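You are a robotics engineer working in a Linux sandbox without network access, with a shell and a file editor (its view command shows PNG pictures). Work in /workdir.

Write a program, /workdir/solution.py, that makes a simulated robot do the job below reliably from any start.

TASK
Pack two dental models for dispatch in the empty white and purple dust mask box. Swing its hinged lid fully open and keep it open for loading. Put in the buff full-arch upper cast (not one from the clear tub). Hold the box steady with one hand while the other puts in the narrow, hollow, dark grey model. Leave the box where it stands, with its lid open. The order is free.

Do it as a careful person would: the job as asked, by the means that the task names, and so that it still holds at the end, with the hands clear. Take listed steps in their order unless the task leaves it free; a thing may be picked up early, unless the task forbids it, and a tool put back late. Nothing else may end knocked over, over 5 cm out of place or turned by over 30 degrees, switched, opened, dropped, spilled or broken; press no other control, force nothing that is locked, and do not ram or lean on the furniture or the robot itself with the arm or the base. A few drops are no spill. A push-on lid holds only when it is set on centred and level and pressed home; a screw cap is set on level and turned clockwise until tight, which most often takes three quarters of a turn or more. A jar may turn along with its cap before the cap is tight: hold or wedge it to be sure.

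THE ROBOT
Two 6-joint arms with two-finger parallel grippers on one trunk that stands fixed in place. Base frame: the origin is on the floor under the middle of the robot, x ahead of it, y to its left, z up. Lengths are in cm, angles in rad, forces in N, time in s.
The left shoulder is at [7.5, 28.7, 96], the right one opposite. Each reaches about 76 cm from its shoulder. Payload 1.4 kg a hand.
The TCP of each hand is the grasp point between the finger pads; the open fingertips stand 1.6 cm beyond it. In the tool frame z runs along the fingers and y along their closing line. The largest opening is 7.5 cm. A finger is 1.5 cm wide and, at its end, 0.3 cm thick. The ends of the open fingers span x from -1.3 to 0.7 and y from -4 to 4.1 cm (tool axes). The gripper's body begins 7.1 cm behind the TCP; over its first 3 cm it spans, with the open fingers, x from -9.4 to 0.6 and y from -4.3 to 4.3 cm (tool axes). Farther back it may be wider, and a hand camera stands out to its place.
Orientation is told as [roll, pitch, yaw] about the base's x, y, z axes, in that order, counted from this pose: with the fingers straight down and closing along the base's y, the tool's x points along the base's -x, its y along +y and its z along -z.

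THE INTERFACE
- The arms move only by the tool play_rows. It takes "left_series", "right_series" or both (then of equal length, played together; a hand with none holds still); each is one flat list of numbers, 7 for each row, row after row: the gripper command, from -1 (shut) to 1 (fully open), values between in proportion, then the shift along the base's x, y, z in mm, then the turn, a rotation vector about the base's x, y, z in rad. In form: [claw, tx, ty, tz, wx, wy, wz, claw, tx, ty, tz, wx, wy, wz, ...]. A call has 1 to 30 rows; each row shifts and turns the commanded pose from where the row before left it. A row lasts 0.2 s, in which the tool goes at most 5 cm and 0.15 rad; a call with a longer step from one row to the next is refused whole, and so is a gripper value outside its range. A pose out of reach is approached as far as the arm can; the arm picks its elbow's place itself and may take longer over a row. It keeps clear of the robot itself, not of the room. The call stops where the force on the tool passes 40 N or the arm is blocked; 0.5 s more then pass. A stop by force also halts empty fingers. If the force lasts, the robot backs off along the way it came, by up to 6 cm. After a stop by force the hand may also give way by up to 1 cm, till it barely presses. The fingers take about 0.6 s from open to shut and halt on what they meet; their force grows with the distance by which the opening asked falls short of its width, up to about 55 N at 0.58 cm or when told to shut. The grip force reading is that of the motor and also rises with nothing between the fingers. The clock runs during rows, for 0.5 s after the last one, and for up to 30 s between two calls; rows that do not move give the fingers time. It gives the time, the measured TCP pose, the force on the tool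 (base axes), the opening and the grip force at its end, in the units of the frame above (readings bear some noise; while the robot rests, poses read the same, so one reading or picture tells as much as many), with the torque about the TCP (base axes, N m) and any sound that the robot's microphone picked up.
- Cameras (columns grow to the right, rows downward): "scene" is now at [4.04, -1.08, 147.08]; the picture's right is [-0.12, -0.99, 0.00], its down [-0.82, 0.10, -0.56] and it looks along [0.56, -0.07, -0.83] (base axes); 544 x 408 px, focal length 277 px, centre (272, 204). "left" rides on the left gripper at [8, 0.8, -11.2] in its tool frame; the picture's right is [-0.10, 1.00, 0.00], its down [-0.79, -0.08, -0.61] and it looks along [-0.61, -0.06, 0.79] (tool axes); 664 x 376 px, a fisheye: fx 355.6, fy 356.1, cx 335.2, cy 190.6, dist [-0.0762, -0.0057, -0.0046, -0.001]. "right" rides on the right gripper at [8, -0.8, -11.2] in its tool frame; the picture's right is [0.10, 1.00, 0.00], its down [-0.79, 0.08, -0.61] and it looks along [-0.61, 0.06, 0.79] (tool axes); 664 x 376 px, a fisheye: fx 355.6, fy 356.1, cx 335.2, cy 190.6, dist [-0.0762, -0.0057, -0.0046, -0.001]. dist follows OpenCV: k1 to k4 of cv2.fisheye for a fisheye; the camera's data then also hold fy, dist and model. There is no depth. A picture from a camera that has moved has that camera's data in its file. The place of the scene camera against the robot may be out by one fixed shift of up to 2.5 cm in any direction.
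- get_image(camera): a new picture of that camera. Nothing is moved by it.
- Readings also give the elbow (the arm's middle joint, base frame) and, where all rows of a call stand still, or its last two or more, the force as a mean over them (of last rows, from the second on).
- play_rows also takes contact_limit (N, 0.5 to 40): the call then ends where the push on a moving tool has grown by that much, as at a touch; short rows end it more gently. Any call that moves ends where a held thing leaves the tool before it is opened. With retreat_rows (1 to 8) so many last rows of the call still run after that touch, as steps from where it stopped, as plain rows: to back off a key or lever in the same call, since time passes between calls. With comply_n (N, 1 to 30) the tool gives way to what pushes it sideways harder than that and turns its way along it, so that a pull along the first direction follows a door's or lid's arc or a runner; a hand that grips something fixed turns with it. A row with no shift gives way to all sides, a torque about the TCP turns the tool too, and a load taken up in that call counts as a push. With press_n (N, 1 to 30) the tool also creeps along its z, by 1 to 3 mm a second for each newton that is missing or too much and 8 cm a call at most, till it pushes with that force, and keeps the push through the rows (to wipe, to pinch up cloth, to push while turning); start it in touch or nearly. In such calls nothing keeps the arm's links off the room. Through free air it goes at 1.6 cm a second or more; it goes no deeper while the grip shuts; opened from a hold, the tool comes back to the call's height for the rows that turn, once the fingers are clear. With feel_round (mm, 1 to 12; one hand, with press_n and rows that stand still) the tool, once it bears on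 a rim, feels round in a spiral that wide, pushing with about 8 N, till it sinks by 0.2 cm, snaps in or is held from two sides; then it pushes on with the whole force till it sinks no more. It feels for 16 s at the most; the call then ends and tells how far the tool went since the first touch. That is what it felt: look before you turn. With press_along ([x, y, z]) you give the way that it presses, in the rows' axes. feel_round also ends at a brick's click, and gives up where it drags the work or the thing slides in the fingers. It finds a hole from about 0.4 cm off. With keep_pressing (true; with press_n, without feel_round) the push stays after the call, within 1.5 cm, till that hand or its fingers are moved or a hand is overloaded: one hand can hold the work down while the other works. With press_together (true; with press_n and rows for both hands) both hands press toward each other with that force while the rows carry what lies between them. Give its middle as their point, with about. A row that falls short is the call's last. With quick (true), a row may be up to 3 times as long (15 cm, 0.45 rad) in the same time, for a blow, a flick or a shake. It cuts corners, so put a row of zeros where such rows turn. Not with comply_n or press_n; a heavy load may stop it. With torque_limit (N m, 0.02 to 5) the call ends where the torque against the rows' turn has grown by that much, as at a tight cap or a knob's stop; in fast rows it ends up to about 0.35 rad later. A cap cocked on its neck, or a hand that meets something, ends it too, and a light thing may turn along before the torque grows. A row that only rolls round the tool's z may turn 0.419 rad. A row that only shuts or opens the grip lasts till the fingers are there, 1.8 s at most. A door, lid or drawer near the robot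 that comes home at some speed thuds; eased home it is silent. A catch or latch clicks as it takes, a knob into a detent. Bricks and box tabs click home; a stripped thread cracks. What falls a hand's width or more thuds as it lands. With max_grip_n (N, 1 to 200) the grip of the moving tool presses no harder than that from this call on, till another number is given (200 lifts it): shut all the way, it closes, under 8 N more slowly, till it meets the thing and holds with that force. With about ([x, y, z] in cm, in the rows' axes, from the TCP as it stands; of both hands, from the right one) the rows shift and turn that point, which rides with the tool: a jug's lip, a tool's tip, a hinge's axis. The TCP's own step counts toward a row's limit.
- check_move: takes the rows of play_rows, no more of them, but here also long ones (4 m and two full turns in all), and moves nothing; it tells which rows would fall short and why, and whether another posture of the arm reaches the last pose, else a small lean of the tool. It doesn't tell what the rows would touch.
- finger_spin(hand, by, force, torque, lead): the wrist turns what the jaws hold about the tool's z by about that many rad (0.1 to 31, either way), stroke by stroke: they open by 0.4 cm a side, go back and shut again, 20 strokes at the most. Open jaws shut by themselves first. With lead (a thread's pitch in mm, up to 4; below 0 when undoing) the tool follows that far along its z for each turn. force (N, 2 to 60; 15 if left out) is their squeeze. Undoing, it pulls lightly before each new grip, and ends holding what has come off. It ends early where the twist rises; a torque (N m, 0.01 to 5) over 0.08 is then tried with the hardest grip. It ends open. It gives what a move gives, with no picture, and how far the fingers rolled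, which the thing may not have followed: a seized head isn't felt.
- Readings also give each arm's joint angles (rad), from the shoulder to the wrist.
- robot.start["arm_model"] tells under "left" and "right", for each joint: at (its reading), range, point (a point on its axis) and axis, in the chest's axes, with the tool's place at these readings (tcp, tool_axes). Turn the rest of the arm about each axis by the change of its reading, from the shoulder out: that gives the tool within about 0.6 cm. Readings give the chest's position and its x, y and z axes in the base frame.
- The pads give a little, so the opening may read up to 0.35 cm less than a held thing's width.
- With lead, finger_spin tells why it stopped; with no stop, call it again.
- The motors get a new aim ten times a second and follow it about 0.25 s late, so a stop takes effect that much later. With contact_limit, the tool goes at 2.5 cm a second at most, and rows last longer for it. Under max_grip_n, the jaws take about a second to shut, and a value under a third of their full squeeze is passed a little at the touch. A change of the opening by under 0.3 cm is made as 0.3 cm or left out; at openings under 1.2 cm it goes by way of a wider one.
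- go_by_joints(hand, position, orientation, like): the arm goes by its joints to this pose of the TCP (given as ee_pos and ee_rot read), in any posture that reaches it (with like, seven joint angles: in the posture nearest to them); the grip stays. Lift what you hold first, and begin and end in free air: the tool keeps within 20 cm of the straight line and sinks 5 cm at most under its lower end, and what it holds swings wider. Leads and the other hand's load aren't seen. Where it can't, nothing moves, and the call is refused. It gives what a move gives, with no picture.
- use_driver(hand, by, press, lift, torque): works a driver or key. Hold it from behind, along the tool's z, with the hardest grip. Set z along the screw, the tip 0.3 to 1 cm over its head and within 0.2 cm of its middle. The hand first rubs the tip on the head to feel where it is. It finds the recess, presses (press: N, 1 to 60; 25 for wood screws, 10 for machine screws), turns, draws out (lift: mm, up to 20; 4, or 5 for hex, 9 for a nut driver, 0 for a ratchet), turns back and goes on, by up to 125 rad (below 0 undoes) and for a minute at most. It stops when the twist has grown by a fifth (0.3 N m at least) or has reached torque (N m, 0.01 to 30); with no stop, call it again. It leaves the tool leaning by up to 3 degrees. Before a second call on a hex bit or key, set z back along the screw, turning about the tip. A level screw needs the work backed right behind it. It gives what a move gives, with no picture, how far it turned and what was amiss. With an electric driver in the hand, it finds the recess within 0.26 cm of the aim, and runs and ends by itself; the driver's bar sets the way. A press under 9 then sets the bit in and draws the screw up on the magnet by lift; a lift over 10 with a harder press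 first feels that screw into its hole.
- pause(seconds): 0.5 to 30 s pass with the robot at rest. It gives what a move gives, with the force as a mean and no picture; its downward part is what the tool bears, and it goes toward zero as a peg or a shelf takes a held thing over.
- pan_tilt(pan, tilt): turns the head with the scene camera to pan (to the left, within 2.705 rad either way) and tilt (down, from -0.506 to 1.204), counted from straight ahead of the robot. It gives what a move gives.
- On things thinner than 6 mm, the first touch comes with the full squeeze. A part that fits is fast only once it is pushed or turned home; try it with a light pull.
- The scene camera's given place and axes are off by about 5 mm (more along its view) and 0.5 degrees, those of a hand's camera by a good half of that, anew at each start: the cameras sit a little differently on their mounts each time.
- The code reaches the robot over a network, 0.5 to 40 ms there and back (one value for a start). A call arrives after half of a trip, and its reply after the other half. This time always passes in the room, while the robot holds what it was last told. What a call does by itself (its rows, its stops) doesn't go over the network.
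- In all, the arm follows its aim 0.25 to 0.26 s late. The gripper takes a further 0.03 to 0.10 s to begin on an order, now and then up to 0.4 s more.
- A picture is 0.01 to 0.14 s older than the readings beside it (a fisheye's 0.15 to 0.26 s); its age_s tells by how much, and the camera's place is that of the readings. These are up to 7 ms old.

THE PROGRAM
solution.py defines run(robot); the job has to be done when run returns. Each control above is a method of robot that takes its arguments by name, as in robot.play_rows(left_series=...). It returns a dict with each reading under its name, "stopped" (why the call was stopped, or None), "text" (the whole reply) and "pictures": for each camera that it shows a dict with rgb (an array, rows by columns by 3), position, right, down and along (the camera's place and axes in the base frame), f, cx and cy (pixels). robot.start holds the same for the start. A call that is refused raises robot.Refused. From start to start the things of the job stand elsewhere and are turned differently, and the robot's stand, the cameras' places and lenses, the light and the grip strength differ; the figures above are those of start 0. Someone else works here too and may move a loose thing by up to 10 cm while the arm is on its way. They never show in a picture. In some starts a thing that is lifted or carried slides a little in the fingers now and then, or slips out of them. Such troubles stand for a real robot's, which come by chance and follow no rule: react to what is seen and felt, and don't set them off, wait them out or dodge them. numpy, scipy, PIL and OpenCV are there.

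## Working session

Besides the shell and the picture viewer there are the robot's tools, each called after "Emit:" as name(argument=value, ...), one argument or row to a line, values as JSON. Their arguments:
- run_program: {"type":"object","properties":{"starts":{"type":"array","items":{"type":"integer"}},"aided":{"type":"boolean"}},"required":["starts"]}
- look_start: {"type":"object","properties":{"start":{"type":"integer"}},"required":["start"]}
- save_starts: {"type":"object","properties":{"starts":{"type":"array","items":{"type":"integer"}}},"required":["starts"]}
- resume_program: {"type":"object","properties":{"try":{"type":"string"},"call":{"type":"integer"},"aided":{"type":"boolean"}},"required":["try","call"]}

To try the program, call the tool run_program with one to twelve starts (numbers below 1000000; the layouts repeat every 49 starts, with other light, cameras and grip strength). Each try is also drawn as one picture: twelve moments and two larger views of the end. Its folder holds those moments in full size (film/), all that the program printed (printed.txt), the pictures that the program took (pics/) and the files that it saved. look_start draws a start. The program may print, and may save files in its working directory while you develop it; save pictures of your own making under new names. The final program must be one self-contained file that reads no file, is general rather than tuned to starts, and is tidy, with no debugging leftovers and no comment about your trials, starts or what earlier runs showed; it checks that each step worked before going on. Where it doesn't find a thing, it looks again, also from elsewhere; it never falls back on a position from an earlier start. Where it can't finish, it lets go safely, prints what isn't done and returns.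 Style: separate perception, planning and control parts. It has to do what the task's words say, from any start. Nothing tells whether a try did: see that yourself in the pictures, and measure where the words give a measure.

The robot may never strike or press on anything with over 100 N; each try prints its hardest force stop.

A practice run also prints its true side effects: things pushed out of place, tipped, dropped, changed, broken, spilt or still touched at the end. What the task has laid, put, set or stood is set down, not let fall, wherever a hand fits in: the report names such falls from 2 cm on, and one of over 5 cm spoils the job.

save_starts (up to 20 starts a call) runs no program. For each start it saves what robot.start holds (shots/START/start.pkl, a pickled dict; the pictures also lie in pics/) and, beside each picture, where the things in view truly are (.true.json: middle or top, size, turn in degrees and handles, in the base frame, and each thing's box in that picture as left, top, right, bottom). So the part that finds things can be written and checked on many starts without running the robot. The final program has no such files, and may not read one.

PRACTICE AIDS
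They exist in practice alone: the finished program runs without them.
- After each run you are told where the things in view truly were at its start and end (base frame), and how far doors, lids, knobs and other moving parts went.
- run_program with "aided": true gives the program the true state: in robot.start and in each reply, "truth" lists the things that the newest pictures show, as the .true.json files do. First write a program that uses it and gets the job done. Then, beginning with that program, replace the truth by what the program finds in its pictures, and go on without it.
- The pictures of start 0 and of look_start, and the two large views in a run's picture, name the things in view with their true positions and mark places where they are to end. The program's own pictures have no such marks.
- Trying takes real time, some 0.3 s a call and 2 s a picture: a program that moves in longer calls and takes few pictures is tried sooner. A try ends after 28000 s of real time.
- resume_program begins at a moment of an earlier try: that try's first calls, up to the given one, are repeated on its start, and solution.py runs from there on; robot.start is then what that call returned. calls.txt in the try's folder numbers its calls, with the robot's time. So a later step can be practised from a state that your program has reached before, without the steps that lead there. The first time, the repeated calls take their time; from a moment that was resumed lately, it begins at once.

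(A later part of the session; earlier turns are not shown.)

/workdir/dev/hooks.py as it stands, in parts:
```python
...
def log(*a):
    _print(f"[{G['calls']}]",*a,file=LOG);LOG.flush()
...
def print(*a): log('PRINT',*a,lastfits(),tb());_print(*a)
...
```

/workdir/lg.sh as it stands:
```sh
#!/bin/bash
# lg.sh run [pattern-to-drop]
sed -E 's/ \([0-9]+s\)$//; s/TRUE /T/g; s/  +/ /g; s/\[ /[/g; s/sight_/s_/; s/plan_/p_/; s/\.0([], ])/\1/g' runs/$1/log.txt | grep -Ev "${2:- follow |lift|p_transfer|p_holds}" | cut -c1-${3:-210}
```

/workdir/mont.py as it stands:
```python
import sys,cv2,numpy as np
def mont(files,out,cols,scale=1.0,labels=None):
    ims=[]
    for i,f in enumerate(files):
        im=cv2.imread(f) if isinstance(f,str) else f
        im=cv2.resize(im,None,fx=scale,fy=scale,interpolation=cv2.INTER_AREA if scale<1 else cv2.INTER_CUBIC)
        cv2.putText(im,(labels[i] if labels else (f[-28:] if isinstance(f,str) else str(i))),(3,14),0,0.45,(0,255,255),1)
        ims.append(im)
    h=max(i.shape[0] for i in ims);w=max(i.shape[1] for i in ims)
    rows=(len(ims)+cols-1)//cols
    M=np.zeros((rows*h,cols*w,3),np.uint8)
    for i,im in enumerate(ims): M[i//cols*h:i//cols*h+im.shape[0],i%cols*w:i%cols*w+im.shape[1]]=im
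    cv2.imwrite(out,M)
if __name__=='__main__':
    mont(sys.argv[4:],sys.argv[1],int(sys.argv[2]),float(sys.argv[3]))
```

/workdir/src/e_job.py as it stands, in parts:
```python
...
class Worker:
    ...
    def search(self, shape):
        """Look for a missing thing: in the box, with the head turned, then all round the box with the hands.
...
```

View /workdir/runs/029_start108/film.png

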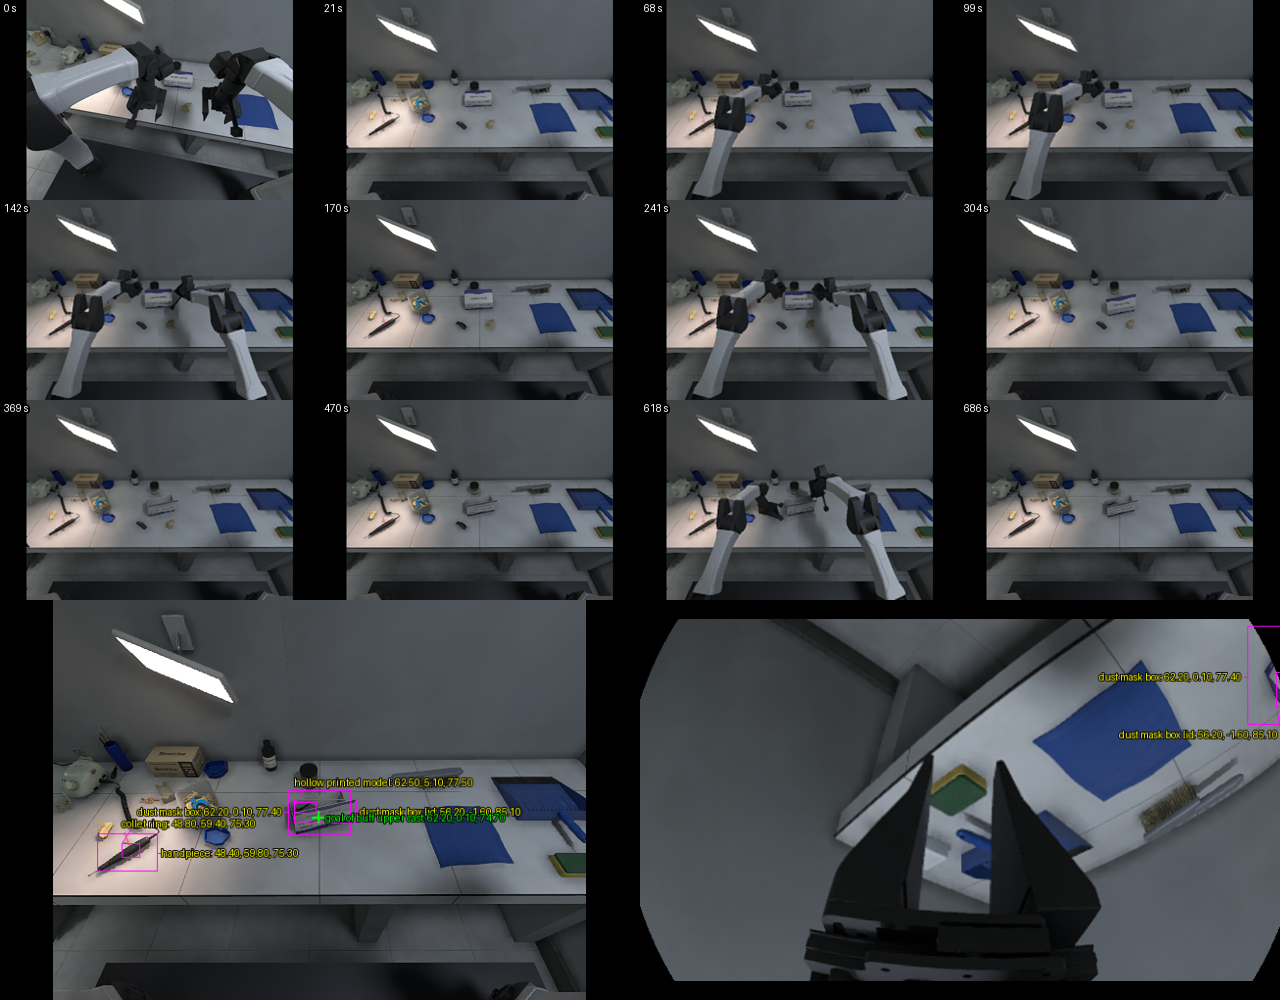

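```bash
cd /workdir && ./lg.sh 029_start80 ' follow |p_transfer|p_holds|shots|descend' 170 | sed -n 1,14p; echo; ./lg.sh 029_start61 'p_holds|shots' 200 | sed -n 1,60p
```

```text
[11] calibrate box 59.5 6.5 -79 lid 0 T[59.3, 6.5] -78 t0 lid -0 L[-0.6 -1.3 1.4 -1.9 -0.6 -0.3] R[0.9 0.1 0.3 -0.8 2.3 1.2] H[-0.35 -0.84 -0.11] <425 0.95 l-0> <424 0.95
[11] p_crack 0.02 ang 40 [-7.6 4.6] b31 [-7.4 -4.6] b16
[14] s_box #5 l box 59.5 6.5 -79 lid 0 T[59.3, 6.5] -78 t0 lid -0 [-0.6 -0.9 1.3 -1.6 -1.4 -0.4] d[-0.22 -0.23 -0.28] <129 0.84 l-1>
[17] s_box #6 r box 59.5 6.5 -79 lid 0 T[59.3, 6.5] -78 t0 lid -0 [0.8 0.1 0. -0.6 2.9 1. ] d[0.3 -0.06 0.14] <97 0.94 l-1>
[26] bear_on l -0.6 [0.88 0.21 0.33] r -1.2 [-0.77 0.45 0.17]
[27] lift T[59.3, 6.9] -80 t0 lid 40.6 77.4 [63.38, 15.23, 80.59] [54.57, 12.72, 86.41]
[28] lift T[59.4, 6.8] -80 t0 lid 39.1 77.4 [64.83, 15.21, 81.08] [51.88, 11.69, 86.08]
[32] survey #7 box 59.5 6.7 -80 lid 38 T[59.4, 6.8] -80 t0 lid 39.1 <199 0.67 l38> <199 0.67 l37> b[47.9 -27.6 75.3] 160 up1 d[40. 14. 75.3] 112 up1 | T[47.7, -27.4, 75.4
[32] p_stroke l 0.00 ->117
[35] s_box #8 l box 59.5 6.7 -80 lid 38 T[59.4, 6.8] -80 t0 lid 39.1 [-0.7 -0.7 1.7 -2.1 -2.3 1.6] d[-0.13 0.06 -0.91] <145 0.70 l38>
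[43] survey #9 box 59.5 6.8 -80 lid 110 T[59.4, 6.8] -80 t0 lid 107.8 <167 0.63 l110> <159 0.59 l101> b[48. -27.5 75.3] 164 up1 d[39.7 13.8 75.3] 111 up1 | T[47.7, -27.4,
[43] p_roles dark model l 0.9 pinch 0.1
[43] p_roles buff cast r 1.6 
[46] s_thing #10 r True [47.8 -27.9 75.3] 158 up1 T[47.7, -27.4, 75.4] 153 t0

[12] calibrate box 62.7 -3.7 33 lid 0 T[62.9, -4.1] 33 t0 lid -0 L[-0.7 0.4 0.1 -0.4 -0.8 -1.1] R[0.3 1.3 -1.5 1.8 0.7 -2.7] H[-0.46 -0.06 -0.66] <329 0.94 l0> <328 0.94 l0> b[44.8 -15.3 75.3] -72 up1
[12] p_crack 0.00 ang 40 [0.6 4.6] b11 [-1.4 -4.6] b15
[15] s_box #5 l box 62.7 -3.7 33 lid 0 T[62.9, -4.1] 33 t0 lid -0 [-0.3 -0.4 1. -0.6 -0.2 -0.7] d[-0.27 -0.19 0.3 ] <181 0.86 l0>
[18] s_box #6 r box 62.7 -3.7 33 lid 1 T[62.9, -4.1] 33 t0 lid -0 [0.1 0.8 -1.4 1.7 0.3 -2.2] d[0.07 -0.09 0.59] <147 0.98 l1>
[22] follow l [-0.01 0.04 -0.04] r [-0.01 0.02 0.04]
[23] follow l [-0.03 -0.04 0.04] r [0.05 0.02 0.18]
[24] follow l [-0.11 -0.02 0.02] r [0. 0.01 0.12]
[25] follow l [0.08 0.05 0.17] r [0.03 0.1 0.12]
[26] follow l [-0.06 -0.03 0.03] r [0.04 -0.13 0.19]
[27] follow l [-0.11 0.27 0.03] r [0.19 -0.36 0.19]
[28] follow l [-0.13 0.54 0.02] r [0.42 -0.74 0.28]
[28] bear_on l -1.5 [-0.13 0.54 0.02] r -1.5 [0.42 -0.74 0.28]
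[29] lift T[63.3, -3.9] 36 t0 lid 43.1 77.4 [59.5, 1.17, 79.33] [64.8, -6.62, 86.73]
[29] follow l [-0.09 0.53 0.07] r [0.65 -0.32 0.79]
[30] lift T[63.1, -4] 36 t0 lid 42.7 77.4 [58.31, 3.86, 79.14] [65.47, -9.49, 86.18]
[34] survey #7 box 63 -3.6 35 lid 45 T[63.1, -4] 36 t0 lid 42.7 <254 0.85 l41> <253 0.85 l45> b[44.4 -15.2 75.3] -63 up1 d[41.8 10.3 75.3] -118 up1 | T[44.8, -15.9, 75.4] -65 t0 T[42.4, 9.5, 75.4] -12
[34] p_stroke r 0.00 ->117
[36] s_box #8 r box 63 -3.6 35 lid 44 T[63.1, -4] 36 t0 lid 42.7 [0.1 0.5 -1.4 1.8 0.5 -1.8] d[0.1 -0.12 0.38] <267 0.75 l44>
[44] survey #9 box 62.9 -3.5 36 lid 110 T[63.2, -3.9] 36 t0 lid 110 <194 0.82 l116> <207 0.60 l89> b[44.6 -15.3 75.3] -72 up1 d[41.9 10.1 75.3] -117 up1 | T[44.8, -15.9, 75.4] -65 t0 T[42.4, 9.5, 75.4
[44] p_transfer l dark model 4.08 fall 3.3 at [-3.7 0.2 4.7] -153 up0.7
[44] p_transfer l dark model 16.79 fall 2.3 at [4.4 0.3 3.7] -39 up0.1
[44] p_transfer l dark model 19.99 fall 2.5 at [4.5 0.3 3.9] -39 up-0.1
[44] p_transfer l dark model 10.61 fall 4.2 at [-1.2 0.3 5.7] -174 up0.7
[44] p_transfer l dark model 10.56 fall 4.3 at [-0.3 0.3 5.7] -176 up0.7
[44] p_transfer r dark model 1.20 fall 2 at [-3.2 0.7 3.4] 86 up0.7
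[44] p_transfer r dark model 26.63 fall 5.9 at [1.4 -3. 7.4] 138 up-0.4
[44] p_transfer r dark model 33.65 fall 5.4 at [-1.5 -2.8 6.8] 140 up-0.4
[44] p_transfer r dark model 55.97 fall 2.6 at [-1.7 0.8 4. ] 103 up0.3
[44] p_transfer r dark model 5.09 fall 3.5 at [2.5 -1.1 4.9] 120 up0.8
[44] p_roles dark model r 12 press 6.9
[44] p_transfer r buff cast 3.61 fall 3.4 at [-2.6 0.3 4.8] -175 up0.9
[44] p_transfer l buff cast 12.02 fall 3.5 at [-2.2 -0.9 4.9] -172 up0.8
[44] p_roles buff cast r 3.6 
[47] s_thing #10 r True [44.9 -15.2 75.3] -64 up1 T[44.8, -15.9, 75.4] -65 t0
[47] p_transfer r buff cast 3.55 fall 3.2 at [-2.7 0.3 4.7] -175 up0.9
[49] s_closely #11 r True [44.7 -15.6 75.3] -61 up1 T[44.8, -15.9, 75.4] -65 t0
[54] descend r [-0.1 0.1 0. ] [-0. -0. -0.] [-0.1 0.1 0.1] [0.1 -0.1 0.2] [-0. -0.1 0.1]
[57] set_gap r gap 5.43 F 32.7
[61] s_box #14 r box 62.9 -3.5 36 lid 110 T[63.2, -3.9] 36 t0 lid 110 [0.2 1. -1.7 2.1 0.4 -2.1] d[-0.03 -0.01 -0.04] <113 0.77 l110>
[67] descend r [-0.1 0. -0.2] [-0. -0.1 -0.2] [0.1 -0.1 -0. ] [0.1 0.1 0.1] [0. 0.1 -0.1] [-0.2 -0.1 -0. ]
[71] set_gap r gap 0 F 11.7
[73] s_in_box #17 r False T[60.6, -4.9, 75.8] -141 t0 T[63.2, -3.9] 35 t0 lid 110 <127 0.77 l109>
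[75] s_in_box #18 r True [60.5 -4.2 75.3] -140 up1 T[60.6, -4.9, 75.8] -141 t0 T[63.2, -3.9] 35 t0 lid 110 <251 0.78 l110>
[78] survey #19 box 62.9 -3.4 36 lid 110 T[63.2, -3.9] 35 t0 lid 110 <193 0.81 l116> <205 0.61 l89> d[42.2 10. 75.3] -120 up1 b[60.6 -4.1 75.3] -140 up1 | T[60.6, -4.9, 75.8] -141 t0 T[42.4, 9.5, 75.4
[78] p_transfer l dark model 5.85 fall 3.8 at [-5.4 0.3 5.2] -155 up0.9
[78] p_transfer l dark model 17.47 fall 2 at [4.6 0.9 3.5] -35 up-0.0
[78] p_transfer l dark model 19.45 fall 3.5 at [4.2 -0.3 4.9] 178 up0.6
[78] p_transfer l dark model 19.37 fall 3.8 at [4.4 0.1 5.2] -147 up0.3
[78] p_transfer l dark model 10.54 fall 4.2 at [-1.6 0.7 5.6] -176 up0.8
[78] p_transfer r dark model 1.95 fall 2.9 at [0.8 -0.3 4.3] -116 up0.9
[78] p_transfer r dark model 20.01 fall 5.2 at [1.7 -2.7 6.6] 140 up-0.4
[78] p_transfer r dark model 37.24 fall 5.8 at [0.6 -3. 7.2] 135 up-0.4
[78] p_transfer r dark model 46.21 fall 5.8 at [4. -3. 7.2] 113 up-0.2
[78] p_transfer r dark model 5.16 fall 3.6 at [2.5 -1.1 5. ] 121 up0.8
[78] p_roles dark model r 12 press 6.9
[78] p_path l cost 44.0
[78] bars_the_holder STEADY FIRST
[78] p_path l cost 3.6
[81] s_box #20 l box 62.9 -3.4 36 lid 110 T[63.2, -3.9] 35 t0 lid 110 [0.4 -1. 2.3 -1.5 0.7 -0.4] d[-0.7 -0.32 0.13] <112 0.86 l110>
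[85] descend l [-0.2 -0. 0.2] [-0.1 0.1 0.1] [0.2 -0.3 0.9] [0.2 -0.3 0.8]
```

```bash
cd /workdir && sed -n 150,458p src/b_see.py
```

```text
        return position + rays * ((height - position[2]) / np.minimum(rays[..., 2], -0.02))[..., None]

    def sample(self, image, pixels, outside=0.0):
        """An image's values at pixel positions of any leading shape."""
        flat = np.clip(pixels.reshape(-1, 2), -9, 9999).astype(np.float32)
        count = len(flat)
        flat = np.concatenate([flat, np.zeros((512 - count % 512, 2), np.float32)]).reshape(-1, 512, 2)
        values = cv2.remap(np.asarray(image, np.float32), flat, None, cv2.INTER_LINEAR,
                           borderMode=cv2.BORDER_CONSTANT, borderValue=(outside,) * 4)
        return values.reshape((-1,) + image.shape[2:])[:count].reshape(pixels.shape[:-1] + image.shape[2:])


# The outline of a finger as its own camera sees it: tool x, y beyond the pad, z.
FINGER_OUTLINE = np.array([[0.6, 1.9, -4.0], [0.55, 1.57, -3.0], [0.5, 1.2, -2.0], [0.45, 0.89, -1.0], [0.4, 0.72, 0.0],
                           [0.33, 0.58, 1.0], [0.3, 0.48, 1.5], [0.3, 0.3, 1.72], [0.2, 0.12, 1.7], [-0.5, 0.0, 1.55],
                           [-1.35, 0.0, 0.35], [-2.25, 0.0, -1.2]])


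def mount_shift(view):
    """How far a hand's camera sits from its told place (tool axes), judged by the open fingers' outline."""
    knots = np.arange(len(FINGER_OUTLINE))
    line = np.stack([np.interp(np.arange(0, knots[-1], 0.2), knots, column) for column in FINGER_OUTLINE.T], 1)
    rng = np.random.default_rng(0)
    shifts = rng.normal(size=(1500, 3)) * 0.3
    for reach in (5, 4, 3, 2.5, 2, 2, 2):
        score = -0.5 * (shifts ** 2).sum(1)
        for sign in (-1, 1):
            points = (line + [0, view.gap / 2, 0]) * [1, sign, 1]
            pixels = view.pixels(carried(view.tool, points - shifts[:, None]))
            tangent = unit(np.gradient(pixels, axis=1))
            outward = reach * sign * np.stack([-tangent[..., 1], tangent[..., 0]], -1)
            outward *= np.sign(((pixels - pixels.mean(1, keepdims=True)) * outward).sum())
            contrast = view.sample(view.light, pixels + outward) - view.sample(view.light, pixels - outward)
            score += np.clip(contrast, -0.2, 1.2).sum(1)
        best = shifts[np.argsort(-score)[:30]]
        shifts = np.vstack([best, best.repeat(10, 0) + rng.normal(size=(300, 3)) * 0.015 * reach])
    return best[:10].mean(0)


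# ---------------------------------------------------------------- the box

def wall_wave(x):
    """Height of the purple wave along the foot of the long walls."""
    return 1.72 - 0.34 * np.sin(1.5 * np.pi * (x / HALF_LENGTH + 1))


def lid_wave(x):
    """Depth of the purple wave along the lid's free edge."""
    return 2.8 - 0.47 * np.sin(1.5 * np.pi * (x / HALF_LENGTH + 1))


def box_surface(origin, rays, lid):
    """For rays in the box's frame: how far off they meet it, on which face (0: none), and if on purple."""
    reach = np.full(rays.shape[:-1], np.inf)
    face = np.zeros(rays.shape[:-1], int)
    purple = np.zeros(rays.shape[:-1], bool)
    to_lid = inverse(lid_pose(lid))
    body = (origin, rays, (-HALF_LENGTH, -HALF_WIDTH, 0), (HALF_LENGTH, HALF_WIDTH, RIM))
    cover = (to_lid[0] + to_lid[1] @ origin, rays @ to_lid[1].T, (-HALF_LENGTH, -LID_DEPTH, 0), (HALF_LENGTH, 0, CARD))
    number = 0
    for is_lid, (start, along, low, high) in enumerate((body, cover)):
        for axis in range(3):
            for upper in (0, 1):
                number += 1
                if not is_lid and axis == 2 and upper:
                    continue
                step = along[..., axis]
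                distance = ((high if upper else low)[axis] - start[axis]) / np.where(np.abs(step) < 1e-9, 1e-9, step)
                point = start + along * distance[..., None]
                hit = (distance > 0) & (distance < reach)
                for other in {0, 1, 2} - {axis}:
                    hit &= (point[..., other] >= low[other]) & (point[..., other] <= high[other])
                outer = (step < 0) == bool(upper)
                if is_lid:
                    inked = (axis == 2 and bool(upper)) & (point[..., 1] + LID_DEPTH < lid_wave(point[..., 0]))
                else:
                    inked = (axis == 0) | ((axis == 1) & (point[..., 2] < wall_wave(point[..., 0])))
                reach[hit], face[hit], purple[hit] = distance[hit], number, (inked & outer)[hit]
    return reach, face, purple


@lru_cache(maxsize=None)
def box_edges(spacing):
    """Points along the box's edges and printed lines, a point further along each, and which lie on the lid."""
    lines = []

    def add(function, length, on_lid=False):
        count = max(2, int(length / spacing))
        for share in (np.arange(count) + 0.5) / count:
            lines.append((*function(2 * share - 1), *function(2 * share - 0.998), on_lid))

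    for sign in (-1, 1):
        for z in (0, RIM):
            add(lambda t: (t * HALF_LENGTH, sign * HALF_WIDTH, z), 2 * HALF_LENGTH)
            add(lambda t: (sign * HALF_LENGTH, t * HALF_WIDTH, z), 2 * HALF_WIDTH)
        for end in (-1, 1):
            add(lambda t: (end * HALF_LENGTH, sign * HALF_WIDTH, RIM * (t + 1) / 2), RIM)
        add(lambda t: (t * HALF_LENGTH, sign * HALF_WIDTH, wall_wave(t * HALF_LENGTH)), 2 * HALF_LENGTH)
        add(lambda t: (sign * HALF_LENGTH, HALF_WIDTH * (t - 1), CARD), LID_DEPTH, True)
        add(lambda t: (t * HALF_LENGTH, HALF_WIDTH * (sign - 1), CARD), 2 * HALF_LENGTH, True)
    add(lambda t: (t * HALF_LENGTH, lid_wave(t * HALF_LENGTH) - LID_DEPTH, CARD), 2 * HALF_LENGTH, True)
    lines = np.array(lines, float)
    return lines[:, :3], lines[:, 3:6], lines[:, 6] > 0


SURE, LIKELY = 0.62, 0.46


@dataclass(frozen=True)
class Sighting:
    """The box as one camera saw it, that camera's offset with its covariance, and how well the picture bore it out."""
    box: Box
    offset: Offset
    doubt: np.ndarray
    support: float
    share: float

    def borne_out(self, share):
        return self.share >= share and self.support >= 50 * share


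class BoxFitter:
    """Lays the box's edges onto a picture. The state is x, y, yaw, lid, offset shift, offset turn."""

    def __init__(self, view):
        self.view = view
        self.edges = box_edges(0.45 if view.tool is not None else 0.6)
        blocked = view.own | ndimage.binary_dilation(view.dark, iterations=2 if view.tool is None else 4)
        self.layers = np.dstack([view.light, 1.5 * view.red, 1.5 * view.blue, view.purple])
        self.free = (~blocked).astype(np.float32)

    @staticmethod
    def _join(box, offset):
        return np.concatenate([[box.x, box.y, box.yaw, box.lid], offset.shift, offset.turn])

    @staticmethod
    def _split(state):
        return Box(*state[:4]), Offset(state[4:7], state[7:])

    def _locate(self, state):
        """The edge points in the box's frame, the camera in that frame, and the points' pixels."""
        box, offset = self._split(state)
        camera = compose(inverse(box.pose), self.view.camera(offset))
        points, ahead, on_lid = self.edges
        both = np.stack([points, ahead])
        both[:, on_lid] = carried(lid_pose(box.lid), both[:, on_lid])
        return both[0], camera, self.view.pixels(both, camera)

    def _profiles(self, state, span):
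        """For each edge point in sight: how its pixel moves with the state, and the contrast across it."""
        view = self.view
        points, camera, (pixels, ahead) = self._locate(state)
        tangent = unit(ahead - pixels)
        normal = np.stack([-tangent[:, 1], tangent[:, 0]], 1)
        aside = 1.0 if view.tool is None else 1.8
        probes = np.stack([pixels, pixels - aside * normal, pixels + aside * normal])
        reach, face, purple = box_surface(camera[0], view.rays(probes, camera), state[3])
        distance = np.linalg.norm(points - camera[0], axis=1)
        ink = purple[2].astype(float) - purple[1]
        seen = (reach[0] > distance - 0.35) & ((face[1] != face[2]) | (ink != 0))
        seen &= view.sample(self.free, pixels) > (0.5 if span < 8 else -1)
        seen &= (np.abs(pixels - view.centre) < view.centre + span / 2).all(1)
        moves = np.stack([((self._locate(state + 1e-3 * step)[2][0] - pixels) * normal).sum(1) * 1e3
                          for step in np.eye(len(state))], 1)[seen]
        across = np.arange(-span - 1, span + 2)
        along = np.array([-1.0, 0, 1]) * (1 if view.tool is None else 2.5)
        grid = (pixels[seen, None, None] + across[:, None, None] * normal[seen, None, None]
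                + along[:, None] * tangent[seen, None, None])
        colours = view.sample(self.layers, grid).mean(2)
        free = view.sample(self.free, grid).min(2) > 0.99
        free = free[:, 2:] & free[:, :-2]
        change = colours[:, 2:] - colours[:, :-2]
        plain = np.linalg.norm(change[..., :3], axis=-1)
        inked = np.maximum(change[..., 3] * ink[seen, None], 0)
        faint = 0.06 if view.tool is None else 0.03
        plain, inked = plain ** 2 / (plain ** 2 + faint ** 2), inked / (inked + 0.12)
        is_ink = (ink[seen] != 0)[:, None]
        response = np.where(is_ink, 0.35 * plain + 1.25 * inked, 0.8 * plain * (np.abs(change[..., 3]) < 0.15))
        steep = np.where(is_ink, np.abs(change[..., 3]), 0) + np.linalg.norm(change[..., :3], axis=-1)
        return moves, response * free, steep * free, free, is_ink[:, 0], pixels[seen]

    def _search(self, state, prior, whiten, span, scale, rng):
        """A wide search over small motions of all the edges at once."""
        moves, response, _, free, _, _ = self._profiles(state, span)
        if len(moves) < 10:
            return state
        response = np.where(free, response, 0.2)
        rows = np.arange(len(moves))
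        steps = scale * rng.normal(size=(3000, len(state))) @ np.linalg.inv(whiten).T
        steps[0] = 0
        for blur in (span / 7, span / 11, span / 18, span / 30):
            table = ndimage.maximum_filter1d(response, 1 + 2 * int(blur / 2), axis=1)
            table = np.pad(ndimage.gaussian_filter1d(table, max(blur / 2, 0.7), axis=1), ((0, 0), (1, 1)), constant_values=0.1)
            for _ in range(2):
                columns = np.clip(np.round(steps @ moves.T).astype(int) + span + 1, 0, 2 * span + 2)
                score = table[rows, columns].sum(1) - 0.8 * (((state + steps - prior) @ whiten.T) ** 2).sum(1)
                best = steps[np.argsort(-score)[:60]]
                picks = rng.integers(0, len(best), (3, 700))
                steps = np.vstack([best, best[picks[0]] + 0.55 * (best[picks[1]] - best[picks[2]])])
        return state + best[0]

    def _polish(self, state, prior, whiten, span):
        """One weighted least-squares step onto the nearest strong edges."""
        moves, response, steep, free, is_ink, _ = self._profiles(state, span)
        information = whiten.T @ whiten
        if len(moves) < 10:
            return state, information, 0.0, 0.0
        across = np.arange(-span, span + 1)
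        rows = np.arange(len(moves))
        peak = np.argmax(response * np.sqrt(steep) * np.exp(-(across / span) ** 2), 1).clip(1, 2 * span - 1)
        before, at, after = (steep[rows, peak + k] for k in (-1, 0, 1))
        shift = across[peak] + np.clip((after - before) / np.maximum(2 * (2 * at - before - after), 1e-6), -0.5, 0.5)
        strength = response[rows, peak] * (free[rows, peak - 1] & free[rows, peak + 1])
        step = np.zeros(len(state))
        for width in (span, span / 2, span / 3, span / 3):
            weight = 0.15 * strength ** 2 / (1 + ((shift - moves @ step) / width) ** 2) ** 2
            total = information + moves.T @ (moves * weight[:, None])
            step = np.linalg.solve(total, moves.T @ (weight * shift) + information @ (prior - state))
        agreeing = strength * (np.abs(shift - moves @ step) < 1.3)
        return state + step, total, agreeing.sum(), agreeing.sum() / np.where(is_ink, 1.3, 0.7).sum()

    def fit(self, box, spread, offset, doubt=1e-8 * np.eye(6), tries=2):
        """The best sighting near a guess: a box with the spreads of its place, yaw and lid, an offset with its covariance."""
        prior = self._join(box, offset)
        whiten = np.linalg.inv(np.linalg.cholesky(block_diag(np.diag(np.square([spread[0], *spread])), doubt)))
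        rng = np.random.default_rng(0)
        spans = (56, 24, 10) if self.view.tool is not None else (10,)
        best = None
        for attempt in range(tries + 1):
            state = prior
            for span in spans if attempt else spans[-1:]:
                state = self._search(state, prior, whiten, span, 1.2 * span / spans[0], rng)
            for span in (5, 4, 3, 3):
                state, information, support, share = self._polish(state, prior, whiten, span)
            merit = support * share - ((whiten @ (state - prior)) ** 2).sum()
            if best is None or merit > best[0]:
                best = merit, Sighting(*self._split(state), np.linalg.inv(information)[4:, 4:], support, share)
        return best[1]

    def evidence(self, box, offset):
        """How much of the box's edges stands out in the picture, less a share for all that should."""
        _, response, _, free, _, pixels = self._profiles(self._join(box, offset), 4)
        gain = response[:, 3:6].max(1) - 0.5 * response[:, [0, 1, 7, 8]].mean(1) - 0.3
        overlap = np.exp(-((pixels[:, None] - pixels) ** 2).sum(-1) / 6).sum(1)
        return float((gain / overlap)[free[:, 4]].sum())


def ink_match(view, box, offset, span):
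    """Slide the box's purple print over the picture: how well it matches at best, and the box there."""
    camera = view.camera(offset)
    middle = np.round(view.pixels(box.middle + 2 * UP, camera)).astype(int)
    half = int(16 * view.focal[0] / np.linalg.norm(box.middle - camera[0]))
    steps = np.arange(-half, half + 1)
    grid = np.stack(np.meshgrid(steps, steps), -1) + middle
    local = compose(inverse(box.pose), camera)
    _, face, purple = box_surface(local[0], view.rays(grid, local), box.lid)
    ink = cv2.GaussianBlur(purple.astype(np.float32), (0, 0), 1.2)
    near = cv2.dilate((face > 0).astype(np.float32), np.ones((13, 13), np.uint8))
    steps = np.arange(-half - span, half + span + 1)
    seen = view.sample(cv2.GaussianBlur(view.purple, (0, 0), 0.9), np.stack(np.meshgrid(steps, steps), -1) + middle)
    match = 2 * cv2.matchTemplate(seen, ink, cv2.TM_CCORR)
    match /= cv2.matchTemplate(seen ** 2, near, cv2.TM_CCORR) + (ink ** 2).sum() + 5
    _, score, _, corner = cv2.minMaxLoc(match)
    height = box.middle[2] + 2
    shift = view.on_level(middle + np.array(corner) - span, height, camera) - view.on_level(middle, height, camera)
    return score, replace(box, x=box.x + shift[0], y=box.y + shift[1])


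def search_box(view, offset, lids, yaws=np.arange(0, 2 * np.pi, np.pi / 18)):
    """Look for the box all over a picture of the head camera, with its lid near one of the given angles."""
    camera = view.camera(offset)
    mass = cv2.GaussianBlur(ndimage.minimum_filter(view.purple * (view.light > -1.9), 2) ** 2, (0, 0), 7)
    rows, columns = np.indices(view.shape)
    spots = view.on_level(np.stack([columns, rows], -1), BENCH_Z + RIM / 2, camera)
    mass[np.hypot(spots[..., 0] - 55, spots[..., 1]) > 45] = 0
    x, y, _ = spots[np.unravel_index(np.argmax(mass), mass.shape)]
    guesses = [ink_match(view, Box(x, y, yaw, lid), offset, 36) for yaw in yaws for lid in lids]
    guesses = sorted(guesses, key=lambda guess: -guess[0])[:6]
    fitter = BoxFitter(view)
    found = []
    for _, guess in guesses:
        guess = ink_match(view, guess, offset, 6)[1]
        sighting = fitter.fit(guess, (0.8, 0.1, 0.25 if len(lids) > 1 else 0.02), offset, tries=1)
        found.append((ink_match(view, sighting.box, offset, 1)[0] + sighting.share, sighting))
    merit, sighting = max(found, key=lambda pair: pair[0])
    return sighting if merit > 0.9 else None


def track_box(view, offset, box):
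    """Find the box again in a picture of the head camera, with its lid at any angle."""
    fitter = BoxFitter(view)
    lids = np.linspace(0, LID_STOP, 12)
    sightings = [fitter.fit(replace(box, lid=lid), (0.7, 0.08, 0.08), offset, tries=1) for lid in lids]
    best = max(sightings, key=lambda sighting: fitter.evidence(sighting.box, offset))
    return best if best.share > 0.55 and ink_match(view, best.box, offset, 1)[0] > 0.5 else None


def align_hands(views, priors, box):
    """A sighting for each hand of the one box, either way round, that fits both hands' pictures best."""
    fitters = {side: BoxFitter(view) for side, view in views.items()}
    results = []
    for turn in (0.0, np.pi):
        guess = replace(box, yaw=wrapped(box.yaw + turn))
        alone = [fitter.fit(guess, (1.4, 0.05, 0.002), *priors[side], 4) for side, fitter in fitters.items()]
        weights = [(sighting.support * sighting.share) ** 2 + 1 for sighting in alone]
        guess = Box(*np.average([(s.box.x, s.box.y, s.box.yaw) for s in alone], 0, weights))
        both = {side: fitter.fit(guess, (0.01, 0.001, 0.002), *priors[side], 6) for side, fitter in fitters.items()}
        results.append((sum(sighting.support * sighting.share for sighting in both.values()), both))
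    return max(results, key=lambda result: result[0])[1]
```

```bash
cd /workdir && cat > t_lidstat.py <<'E'
import glob,re,sys
for f in sorted(glob.glob('runs/02[3-9]_*/log.txt')+glob.glob('runs/03*/log.txt')):
    out=[]
    for l in open(f):
        m=re.search(r'(survey|sight_box) #(\d+).*?box \S+ \S+ (\S+) lid (\S+) TRUE \[.*?\] (\S+) t\S+ lid (\S+)',l)
        if m:
            e,t=float(m[4]),float(m[6])
            if 3<t<109 or abs(e-t)>3: out.append(f"{m[1][:2]}#{m[2]}:{e:.0f}/{t:.0f}"+('!' if abs(e-t)>4 else ''))
    print(f.split('/')[1],' '.join(out[:12]))
E
python t_lidstat.py; cat lib.py; sed -n 1,40p t_in.py
```

```text
024_start17 su#7:45/43 si#8:44/43
024_start50 su#7:20/19 si#8:20/19 si#10:20/19 su#11:30/32 si#12:31/32
024_start52 su#7:44/43 si#8:43/43
024_start53 su#8:12/11 si#9:10/11 si#10:10/11 su#11:18/17 si#12:18/17 si#13:17/17 su#14:40/41 si#15:40/41
024_start54 su#7:39/40 si#8:42/40
024_start55 su#7:7/6 si#8:7/6 si#9:7/6 su#10:27/24 si#11:23/24 su#38:96/97 si#39:96/97
024_start56 su#7:38/38 si#8:39/38
024_start58 su#7:35/36 si#9:36/36
024_start59 su#9:68/22! si#11:68/22! su#12:20/19 si#13:20/19 si#14:20/19 su#15:21/20 si#16:21/20 su#17:105/105 si#18:104/105
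024_start60 su#13:25/28 si#14:27/28
025_start61 su#7:46/44 si#8:45/44
025_start62 su#11:36/36 si#12:37/36
025_start63 su#7:9/7 si#8:9/7 si#9:6/7 su#10:13/13 si#11:13/13 si#12:13/13 su#13:9/6 si#14:6/6 si#16:6/6 su#17:17/17 si#18:16/17 si#20:17/17
025_start64 su#7:48/46 si#8:46/46
025_start65 su#7:38/36 si#8:36/36
025_start67 su#7:20/22 si#8:22/22
025_start69 su#7:16/13 si#8:16/13 si#10:15/13 su#11:28/27 su#14:26/27 su#17:27/27 si#18:27/27
025_start70 su#7:44/45 si#8:43/45
025_start72 su#7:43/41 si#8:42/41
025_start74 su#7:39/38 su#10:39/38 si#11:41/38
025_start75 su#8:41/40 si#9:39/40
025_start76 su#7:30/33 si#8:34/33
026_start60 
026_start63 
027_start104 
027_start108 
027_start109 
027_start77 
027_start82 
027_start99 
028_start108 
028_start77 
028_start79 
028_start82 
028_start99 
029_start108 su#7:20/19 si#8:20/19 si#9:18/19 su#10:58/32! si#11:57/32! su#12:14/13 si#13:14/13 si#14:14/13 su#15:51/31! si#16:37/31! su#17:80/82 si#18:83/82
029_start61 su#7:45/43 si#8:44/43
029_start62 su#7:35/37 si#8:37/37
029_start63 su#7:40/42 si#8:42/42
029_start77 su#7:17/17 si#8:18/17
029_start78 su#11:39/38 si#12:39/38
029_start79 su#10:21/20 si#11:20/20
029_start80 su#7:38/39 si#8:38/39 su#9:110/108 si#14:110/108 su#19:110/108 si#24:110/108 si#28:110/108 su#33:110/108
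029_start81 su#8:47/46 si#10:47/46
029_start82 su#8:10/8 si#9:10/8 si#10:9/8 su#11:12/11 si#12:11/11 si#13:11/11 su#14:10/8 si#15:9/8 si#16:7/8 su#17:22/21 si#18:22/21
029_start83 su#7:38/38 si#8:37/38
029_start99 su#7:8/6 si#8:5/6 si#9:5/6 su#10:18/18 si#11:17/18
import glob,pickle,json,time,sys
for f in sorted(glob.glob('/workdir/src/[a-e]*.py')): exec(compile(open(f).read(),f,'exec'))
from mont import mont
np.set_printoptions(precision=2,suppress=True,linewidth=200)
def readpose(r,h): return np.array(r[h+'_ee_pos'],float),Rotation.from_euler('xyz',r[h+'_ee_rot']).as_matrix()@FINGERS_DOWN
def loadsnap(f):
    """-> S, view, true box, offset"""
    S=pickle.load(open(f,'rb'));h=S['name'];r=S['read']
    rj=lambda k:np.delete(np.array(r[k+'_joint angles'],float),2)
    B={k:Bias(k) for k in SIDES}
    if 'bias' in S:
        for k in SIDES: B[k].overall,B[k].local,B[k].covariance=S['bias'][k]
    arms=[arm_bulk(k,rj(k)+B[k].local,round(r[k+'_finger_gap'])) for k in SIDES if k!=h]
    if h=='scene': v=View(S['cam'],arms);off=Offset(*(S['head'] if 'head' in S else S['off']['scene']))
    else:
        hand=readpose(r,h),rj(h),r[h+'_finger_gap']
        m=S['mounts'].get(h)
        if m is None or not np.any(m): m=mount_shift(View(S['cam'],arms,*hand))
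        v=View(S['cam'],arms,*hand,m);off=B[h].offset(v) if 'bias' in S else Offset(*S['off'][h])
    S['B']=B
    b=S['truth'].get('dust mask box');l=S['truth'].get('dust mask box lid')
    return S,v,(Box(*b['centre'][:2],np.radians(b['yaw']),np.radians(l['now'])) if b and l else None),off
def drawbox(v,s,im=None,col=(0,255,0),gain=1.3):
    if im is None:
        im=np.clip(v.rgb[...,::-1]*gain,0,255).astype(np.uint8)
        cs,_=cv2.findContours(v.own.astype(np.uint8),cv2.RETR_LIST,cv2.CHAIN_APPROX_NONE);cv2.drawContours(im,cs,-1,(255,255,0),1)
    f=BoxFitter(v);st=np.concatenate([[s.box.x,s.box.y,s.box.yaw,s.box.lid],s.offset.shift,s.offset.turn])
    P,cam,(px,_)=f._locate(st);r=box_surface(cam[0],unit(P-cam[0]),s.box.lid)[0]
    for p in px[r>np.linalg.norm(P-cam[0],axis=1)-.35]: cv2.circle(im,tuple(int(x) for x in np.round(p)),0 if v.tool is None else 1,col,-1)
    return im
def layout(s):
    T={}
    for f in glob.glob(f'/workdir/shots/{s}/pics/*.true.json'):
        for t in json.load(open(f))['things']: T[t['name']]=t
    b=T['dust mask box'];return Box(*b['centre'][:2],np.radians(b['yaw'])),T
from lib import *
import re,os
from multiprocessing import Pool
NAMES={CAST:'buff upper cast',MODEL:'hollow printed model'}
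def one(a):
    run,n=a
    f=glob.glob(f'runs/{run}/snap{int(n):02d}_*.pkl')[0];S,v,tb,off=loadsnap(f);box=Box(*S['box'])
    t=Top(v,off,box,box.middle[:2]-18,box.middle[:2]+18,.12,True);out=f"{run} #{n} free {t.free.sum()*.0144:.0f} |";ims=[]
    for sh in (CAST,MODEL):
        T=S['truth'][NAMES[sh]];loc=carried(inverse(tb.pose),np.array([T['centre']]))[0];isin=abs(loc[0])<9.2 and abs(loc[1])<4.6
        fs=t.finds(sh,True);out+=f" {sh.name[:4]} {'IN ' if isin else 'out'} "
        lk=cv2.cvtColor(np.uint8(t.likeness(sh)*200+40*t.free),cv2.COLOR_GRAY2BGR)
        if fs:
            g=fs[0];e=carried(inverse(box.pose),g.pose[0][None])[0]-loc
            out+=f"f{g.fit:.2f} s{g.in_sight:.2f} e{e[:2].round(1)} y{np.degrees(wrapped(np.arctan2(g.pose[1][1,0],g.pose[1][0,0])-np.radians(T['yaw']))):.0f} u{g.pose[1][2,2]:.1f}|"
            cs,_=cv2.findContours(t.silhouette(sh,g.pose,0,t.free.shape),cv2.RETR_LIST,cv2.CHAIN_APPROX_NONE);cv2.drawContours(lk,cs,-1,(0,255,0),1)
        else: out+='-|'
        ims.append(lk)
    raw=np.uint8(np.clip(1.3*v.sample(v.rgb,v.pixels(t.places,v.camera(off))),0,255))[...,::-1].copy();raw[~t.free]//=3
    cv2.putText(raw,f"{run[1:]}#{n}",(3,20),0,.7,(0,255,255),2)
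    return out,np.hstack([cv2.resize(x,(150,150),interpolation=cv2.INTER_AREA) for x in [raw]+ims])
if __name__=='__main__':
    A=[]
    for f in sorted(glob.glob('runs/*/log.txt')):
        for n in re.findall(r'sight_in_box #(\d+)',open(f).read()):
            if not('018_start2/' in f and int(n)>50): A.append((f.split('/')[1],n))
    if sys.argv[1:]: A=[a for a in A if any(a[0].startswith(x) for x in sys.argv[1:])]
    R=Pool(2).map(one,A)
    for o,_ in R: print(o)
    ims=[i for _,i in R]
    while len(ims)%3: ims.append(0*ims[0])
    cv2.imwrite('v/a.png',np.vstack([np.hstack(ims[i:i+3]) for i in range(0,len(ims),3)]))
```

```bash
cd /workdir && ./lg.sh 029_start61 'p_holds|shots|p_transfer' 200 | sed -n 35,100p; echo; ./lg.sh 029_start77 ' follow |p_transfer|p_holds|shots|lift' 170 | grep -n -B6 -A3 PRINT | cut -c1-170
```

```text
[78] p_path l cost 3.6
[81] s_box #20 l box 62.9 -3.4 36 lid 110 T[63.2, -3.9] 35 t0 lid 110 [0.4 -1. 2.3 -1.5 0.7 -0.4] d[-0.7 -0.32 0.13] <112 0.86 l110>
[85] descend l [-0.2 -0. 0.2] [-0.1 0.1 0.1] [0.2 -0.3 0.9] [0.2 -0.3 0.8]
[86] follow l [0.2 -0.23 1.02]
[87] follow l [0.21 -0.24 1.29]
[87] bear_on l 0 [0.21 -0.24 1.29]
[87] steady T[63.3, -3.9] 36 t0 lid 110.0
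[90] NOTE ['right hand out of reach, approached as far as the arm can: row 7 (row 7: the arm would meet the other arm; short by 0.5 cm and 0.017 rad)'] None
[90] follow r [0.2 0.14 1.55]
[91] s_thing #21 r True [41.5 10.2 75.3] -115 up1 T[42.4, 9.5, 75.4] -120 t0
[93] NOTE ['right hand out of reach, approached as far as the arm can: row 1 (row 1: the arm would meet the other arm; short by 0.5 cm and 0.017 rad)'] None
[93] PRINT Setback: an arm fell short of its aim T[63.3, -3.9] 36 t0 lid 110.0
[95] NOTE ['left hand out of reach, approached as far as the arm can: row 1 (row 1: the arm would meet the other arm; short by 3.6 cm and 0.052 rad)'] None
[95] follow l [0. 0. -4.]
[99] PRINT Setback: an arm fell short of its aim T[63.4, -4] 37 t0 lid 110.0
[102] survey #22 box 63.1 -3.5 37 lid 108 T[63.4, -4] 37 t0 lid 110 <221 0.68 l108> <209 0.63 l90> d[42.1 10. 75.3] -122 up1 b[60.9 -4.3 75.3] -139 up1 | T[60.8, -5.1, 75.8] -139 t0 T[42.4, 9.5, 75.4]
[102] p_stroke r 0.00 ->117
[105] s_box #23 r box 63.1 -3.5 37 lid 110 T[63.4, -4] 37 t0 lid 110 [0.4 1.1 -1.8 1.9 0.4 -2.5] d[0.09 0.19 -0.03] <251 0.74 l109>
[112] survey #24 box 63.2 -3.5 37 lid 110 T[63.4, -4] 37 t0 lid 110 <221 0.68 l108> <214 0.64 l90> d[42.4 10. 75.3] -121 up1 b[60.9 -4.3 75.3] -139 up1 | T[60.8, -5.1, 75.8] -139 t0 T[42.4, 9.5, 75.4]
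[112] p_roles dark model l 15.9 press 5.0
[115] s_thing #25 l True [42.1 10.4 75.3] -119 up1 T[42.4, 9.5, 75.4] -120 t0
[118] s_closely #26 l False T[41.6, 16.3, 75.4] -118 t0
[121] s_thing #27 l True [41.4 17.1 75.3] -118 up1 T[41.6, 16.3, 75.4] -118 t0
[121] PRINT Setback: the dark model has been moved T[63.4, -4] 37 t0 lid 110.0
[123] survey #28 box 63.2 -3.5 37 lid 110 T[63.4, -4] 37 t0 lid 110 <217 0.67 l108> <207 0.62 l90> d[41.1 16.9 75.3] -117 up1 b[60.9 -4.3 75.3] -139 up1 | T[60.8, -5.1, 75.8] -139 t0 T[41.6, 16.3, 75.
[123] p_roles dark model l 12.7 press 5.0
[125] s_thing #29 l True [40.7 16.9 75.3] -121 up1 T[41.6, 16.3, 75.4] -118 t0
[128] s_closely #30 l True [41.1 17. 75.6] -121 up1 T[41.6, 16.3, 75.4] -118 t0
[133] descend l [-0.3 -0. 0.1] [0.1 0.1 -0.1] [-0.1 0. -0. ] [0.1 -0.1 0.1] [0. -0. 0.]
[136] set_gap l gap 3.06 F 16.0
[139] s_box #33 r box 63.2 -3.5 37 lid 110 T[63.4, -4] 37 t0 lid 110 [0.2 1. -2.1 2.3 0.3 -2.4] d[0.1 -0.04 0.16] <176 0.80 l109>
[142] descend r [0. -0. 0.2] [0. -0. -0.2] [0. 0. 0.4]
[145] follow r [0.14 0.09 1.09]
[145] bear_on r -0.3 [0.14 0.09 1.09]
[145] steady T[63.4, -4] 37 t0 lid 110.0
[148] s_box #34 l box 63.5 -3.7 36 lid 110 T[63.4, -4] 37 t0 lid 110 [-0. -0.9 2.1 -1.2 0.4 -0.3] d[-0.07 0.05 -0.08] <110 0.88 l110>
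[154] descend l [-0.3 0. -0.3] [0.1 -0.1 0.2] [0.1 0. 0.3] [0. -0.1 0. ] [-0.3 0.1 -0.6] [-0. 0. -0.4]
[158] set_gap l gap 0 F 22.0
[160] s_in_box #37 l False T[64.8, -3, 75.8] -161 t0 T[63.4, -4] 36 t0 lid 110 <93 0.81 l110>
[164] s_in_box #38 l True [64.9 -2.2 75.4] -137 up0.5 T[64.8, -3.1, 75.8] -161 t0 T[63.3, -4.1] 36 t0 lid 110 <145 0.79 l110>
[167] survey #39 box 63.1 -3.6 37 lid 110 T[63.3, -4.1] 36 t0 lid 110 <203 0.64 l90> <204 0.64 l109> b[60.8 -4.4 75.3] -139 up1 d[64.4 -2.1 75.4] -137 up0.5 | T[60.6, -5.2, 75.8] -140 t0 T[64.8, -3.1,
[167] END 613.8

26-[97] set_gap l gap 3.02 F 15.2
27-[101] s_box #24 r box 61.5 4.4 -91 lid 110 T[61.2, 4.1] -91 t0 lid 110 [0. 0.2 -0.1 -0.9 0.1 -0.3] d[0.08 0.04 0.11] <194 0.70 l108>
28-[105] descend r [-0. 0. -0.] [-0.1 -0.2 -0.2] [-0. 0. -0.1] [0.1 0. 0.1]
29-[107] set_gap r gap 0.26 F 8.9
30-[109] steady T[61.1, 4.3] -90 t0 lid 110.0
31-[110] NOTE ['stopped in row 7 (left hand): the held thing left the tool; the commanded pose is now the measured one'] stopped in row 7 (left hand): the held thing left
32:[110] PRINT Setback: stopped in row 7 (left hand): the held thing left the tool; the commanded pose is now the measured one T[61.1, 4.3] -90 t1 lid 110.0
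33-[112] set_gap l gap 0.05 F 0.0
34-[119] survey #29 box 61.5 4.6 -91 lid 110 T[61.1, 4.4] -91 t0 lid 110 <176 0.67 l111> <152 0.75 l50> b[61.1 0.4 75.3] 75 up1 d[43.7 26.4 75.3] 160 up1 | T[61, 0.7, 75.
35-[119] p_roles dark model l 0.6 pinch 0.1
--
39-[133] set_gap l gap 2.93 F 15.7
40-[136] s_box #34 r box 61.5 4.6 -91 lid 110 T[61.1, 4.4] -91 t0 lid 110 [0.1 0.2 -0.3 -0.7 0.3 -0.5] d[0.09 0.06 0.18] <160 0.75 l110>
41-[140] descend r [-0.1 0.2 0.1] [-0. -0. -0.1] [-0.1 -0.1 -0.1] [0. -0.2 -0. ]
42-[142] set_gap r gap 0.24 F 19.0
43-[144] steady T[60.9, 4.3] -89 t1 lid 110.0
44-[145] NOTE ['stopped in row 7 (left hand): the held thing left the tool; the commanded pose is now the measured one'] stopped in row 7 (left hand): the held thing left
45:[145] PRINT Setback: stopped in row 7 (left hand): the held thing left the tool; the commanded pose is now the measured one T[60.9, 4.3] -89 t1 lid 110.0
46-[147] set_gap l gap 0 F 3.5
47-[154] survey #39 box 61.3 4.6 -89 lid 110 T[60.9, 4.3] -89 t0 lid 110 <175 0.67 l111> <155 0.69 l50> b[61. 0.4 75.3] 76 up1 d[42.7 25.8 75.3] 168 up1 | T[60.9, 0.7, 75
48-[154] p_roles dark model l 0.6 pinch 0.1
```

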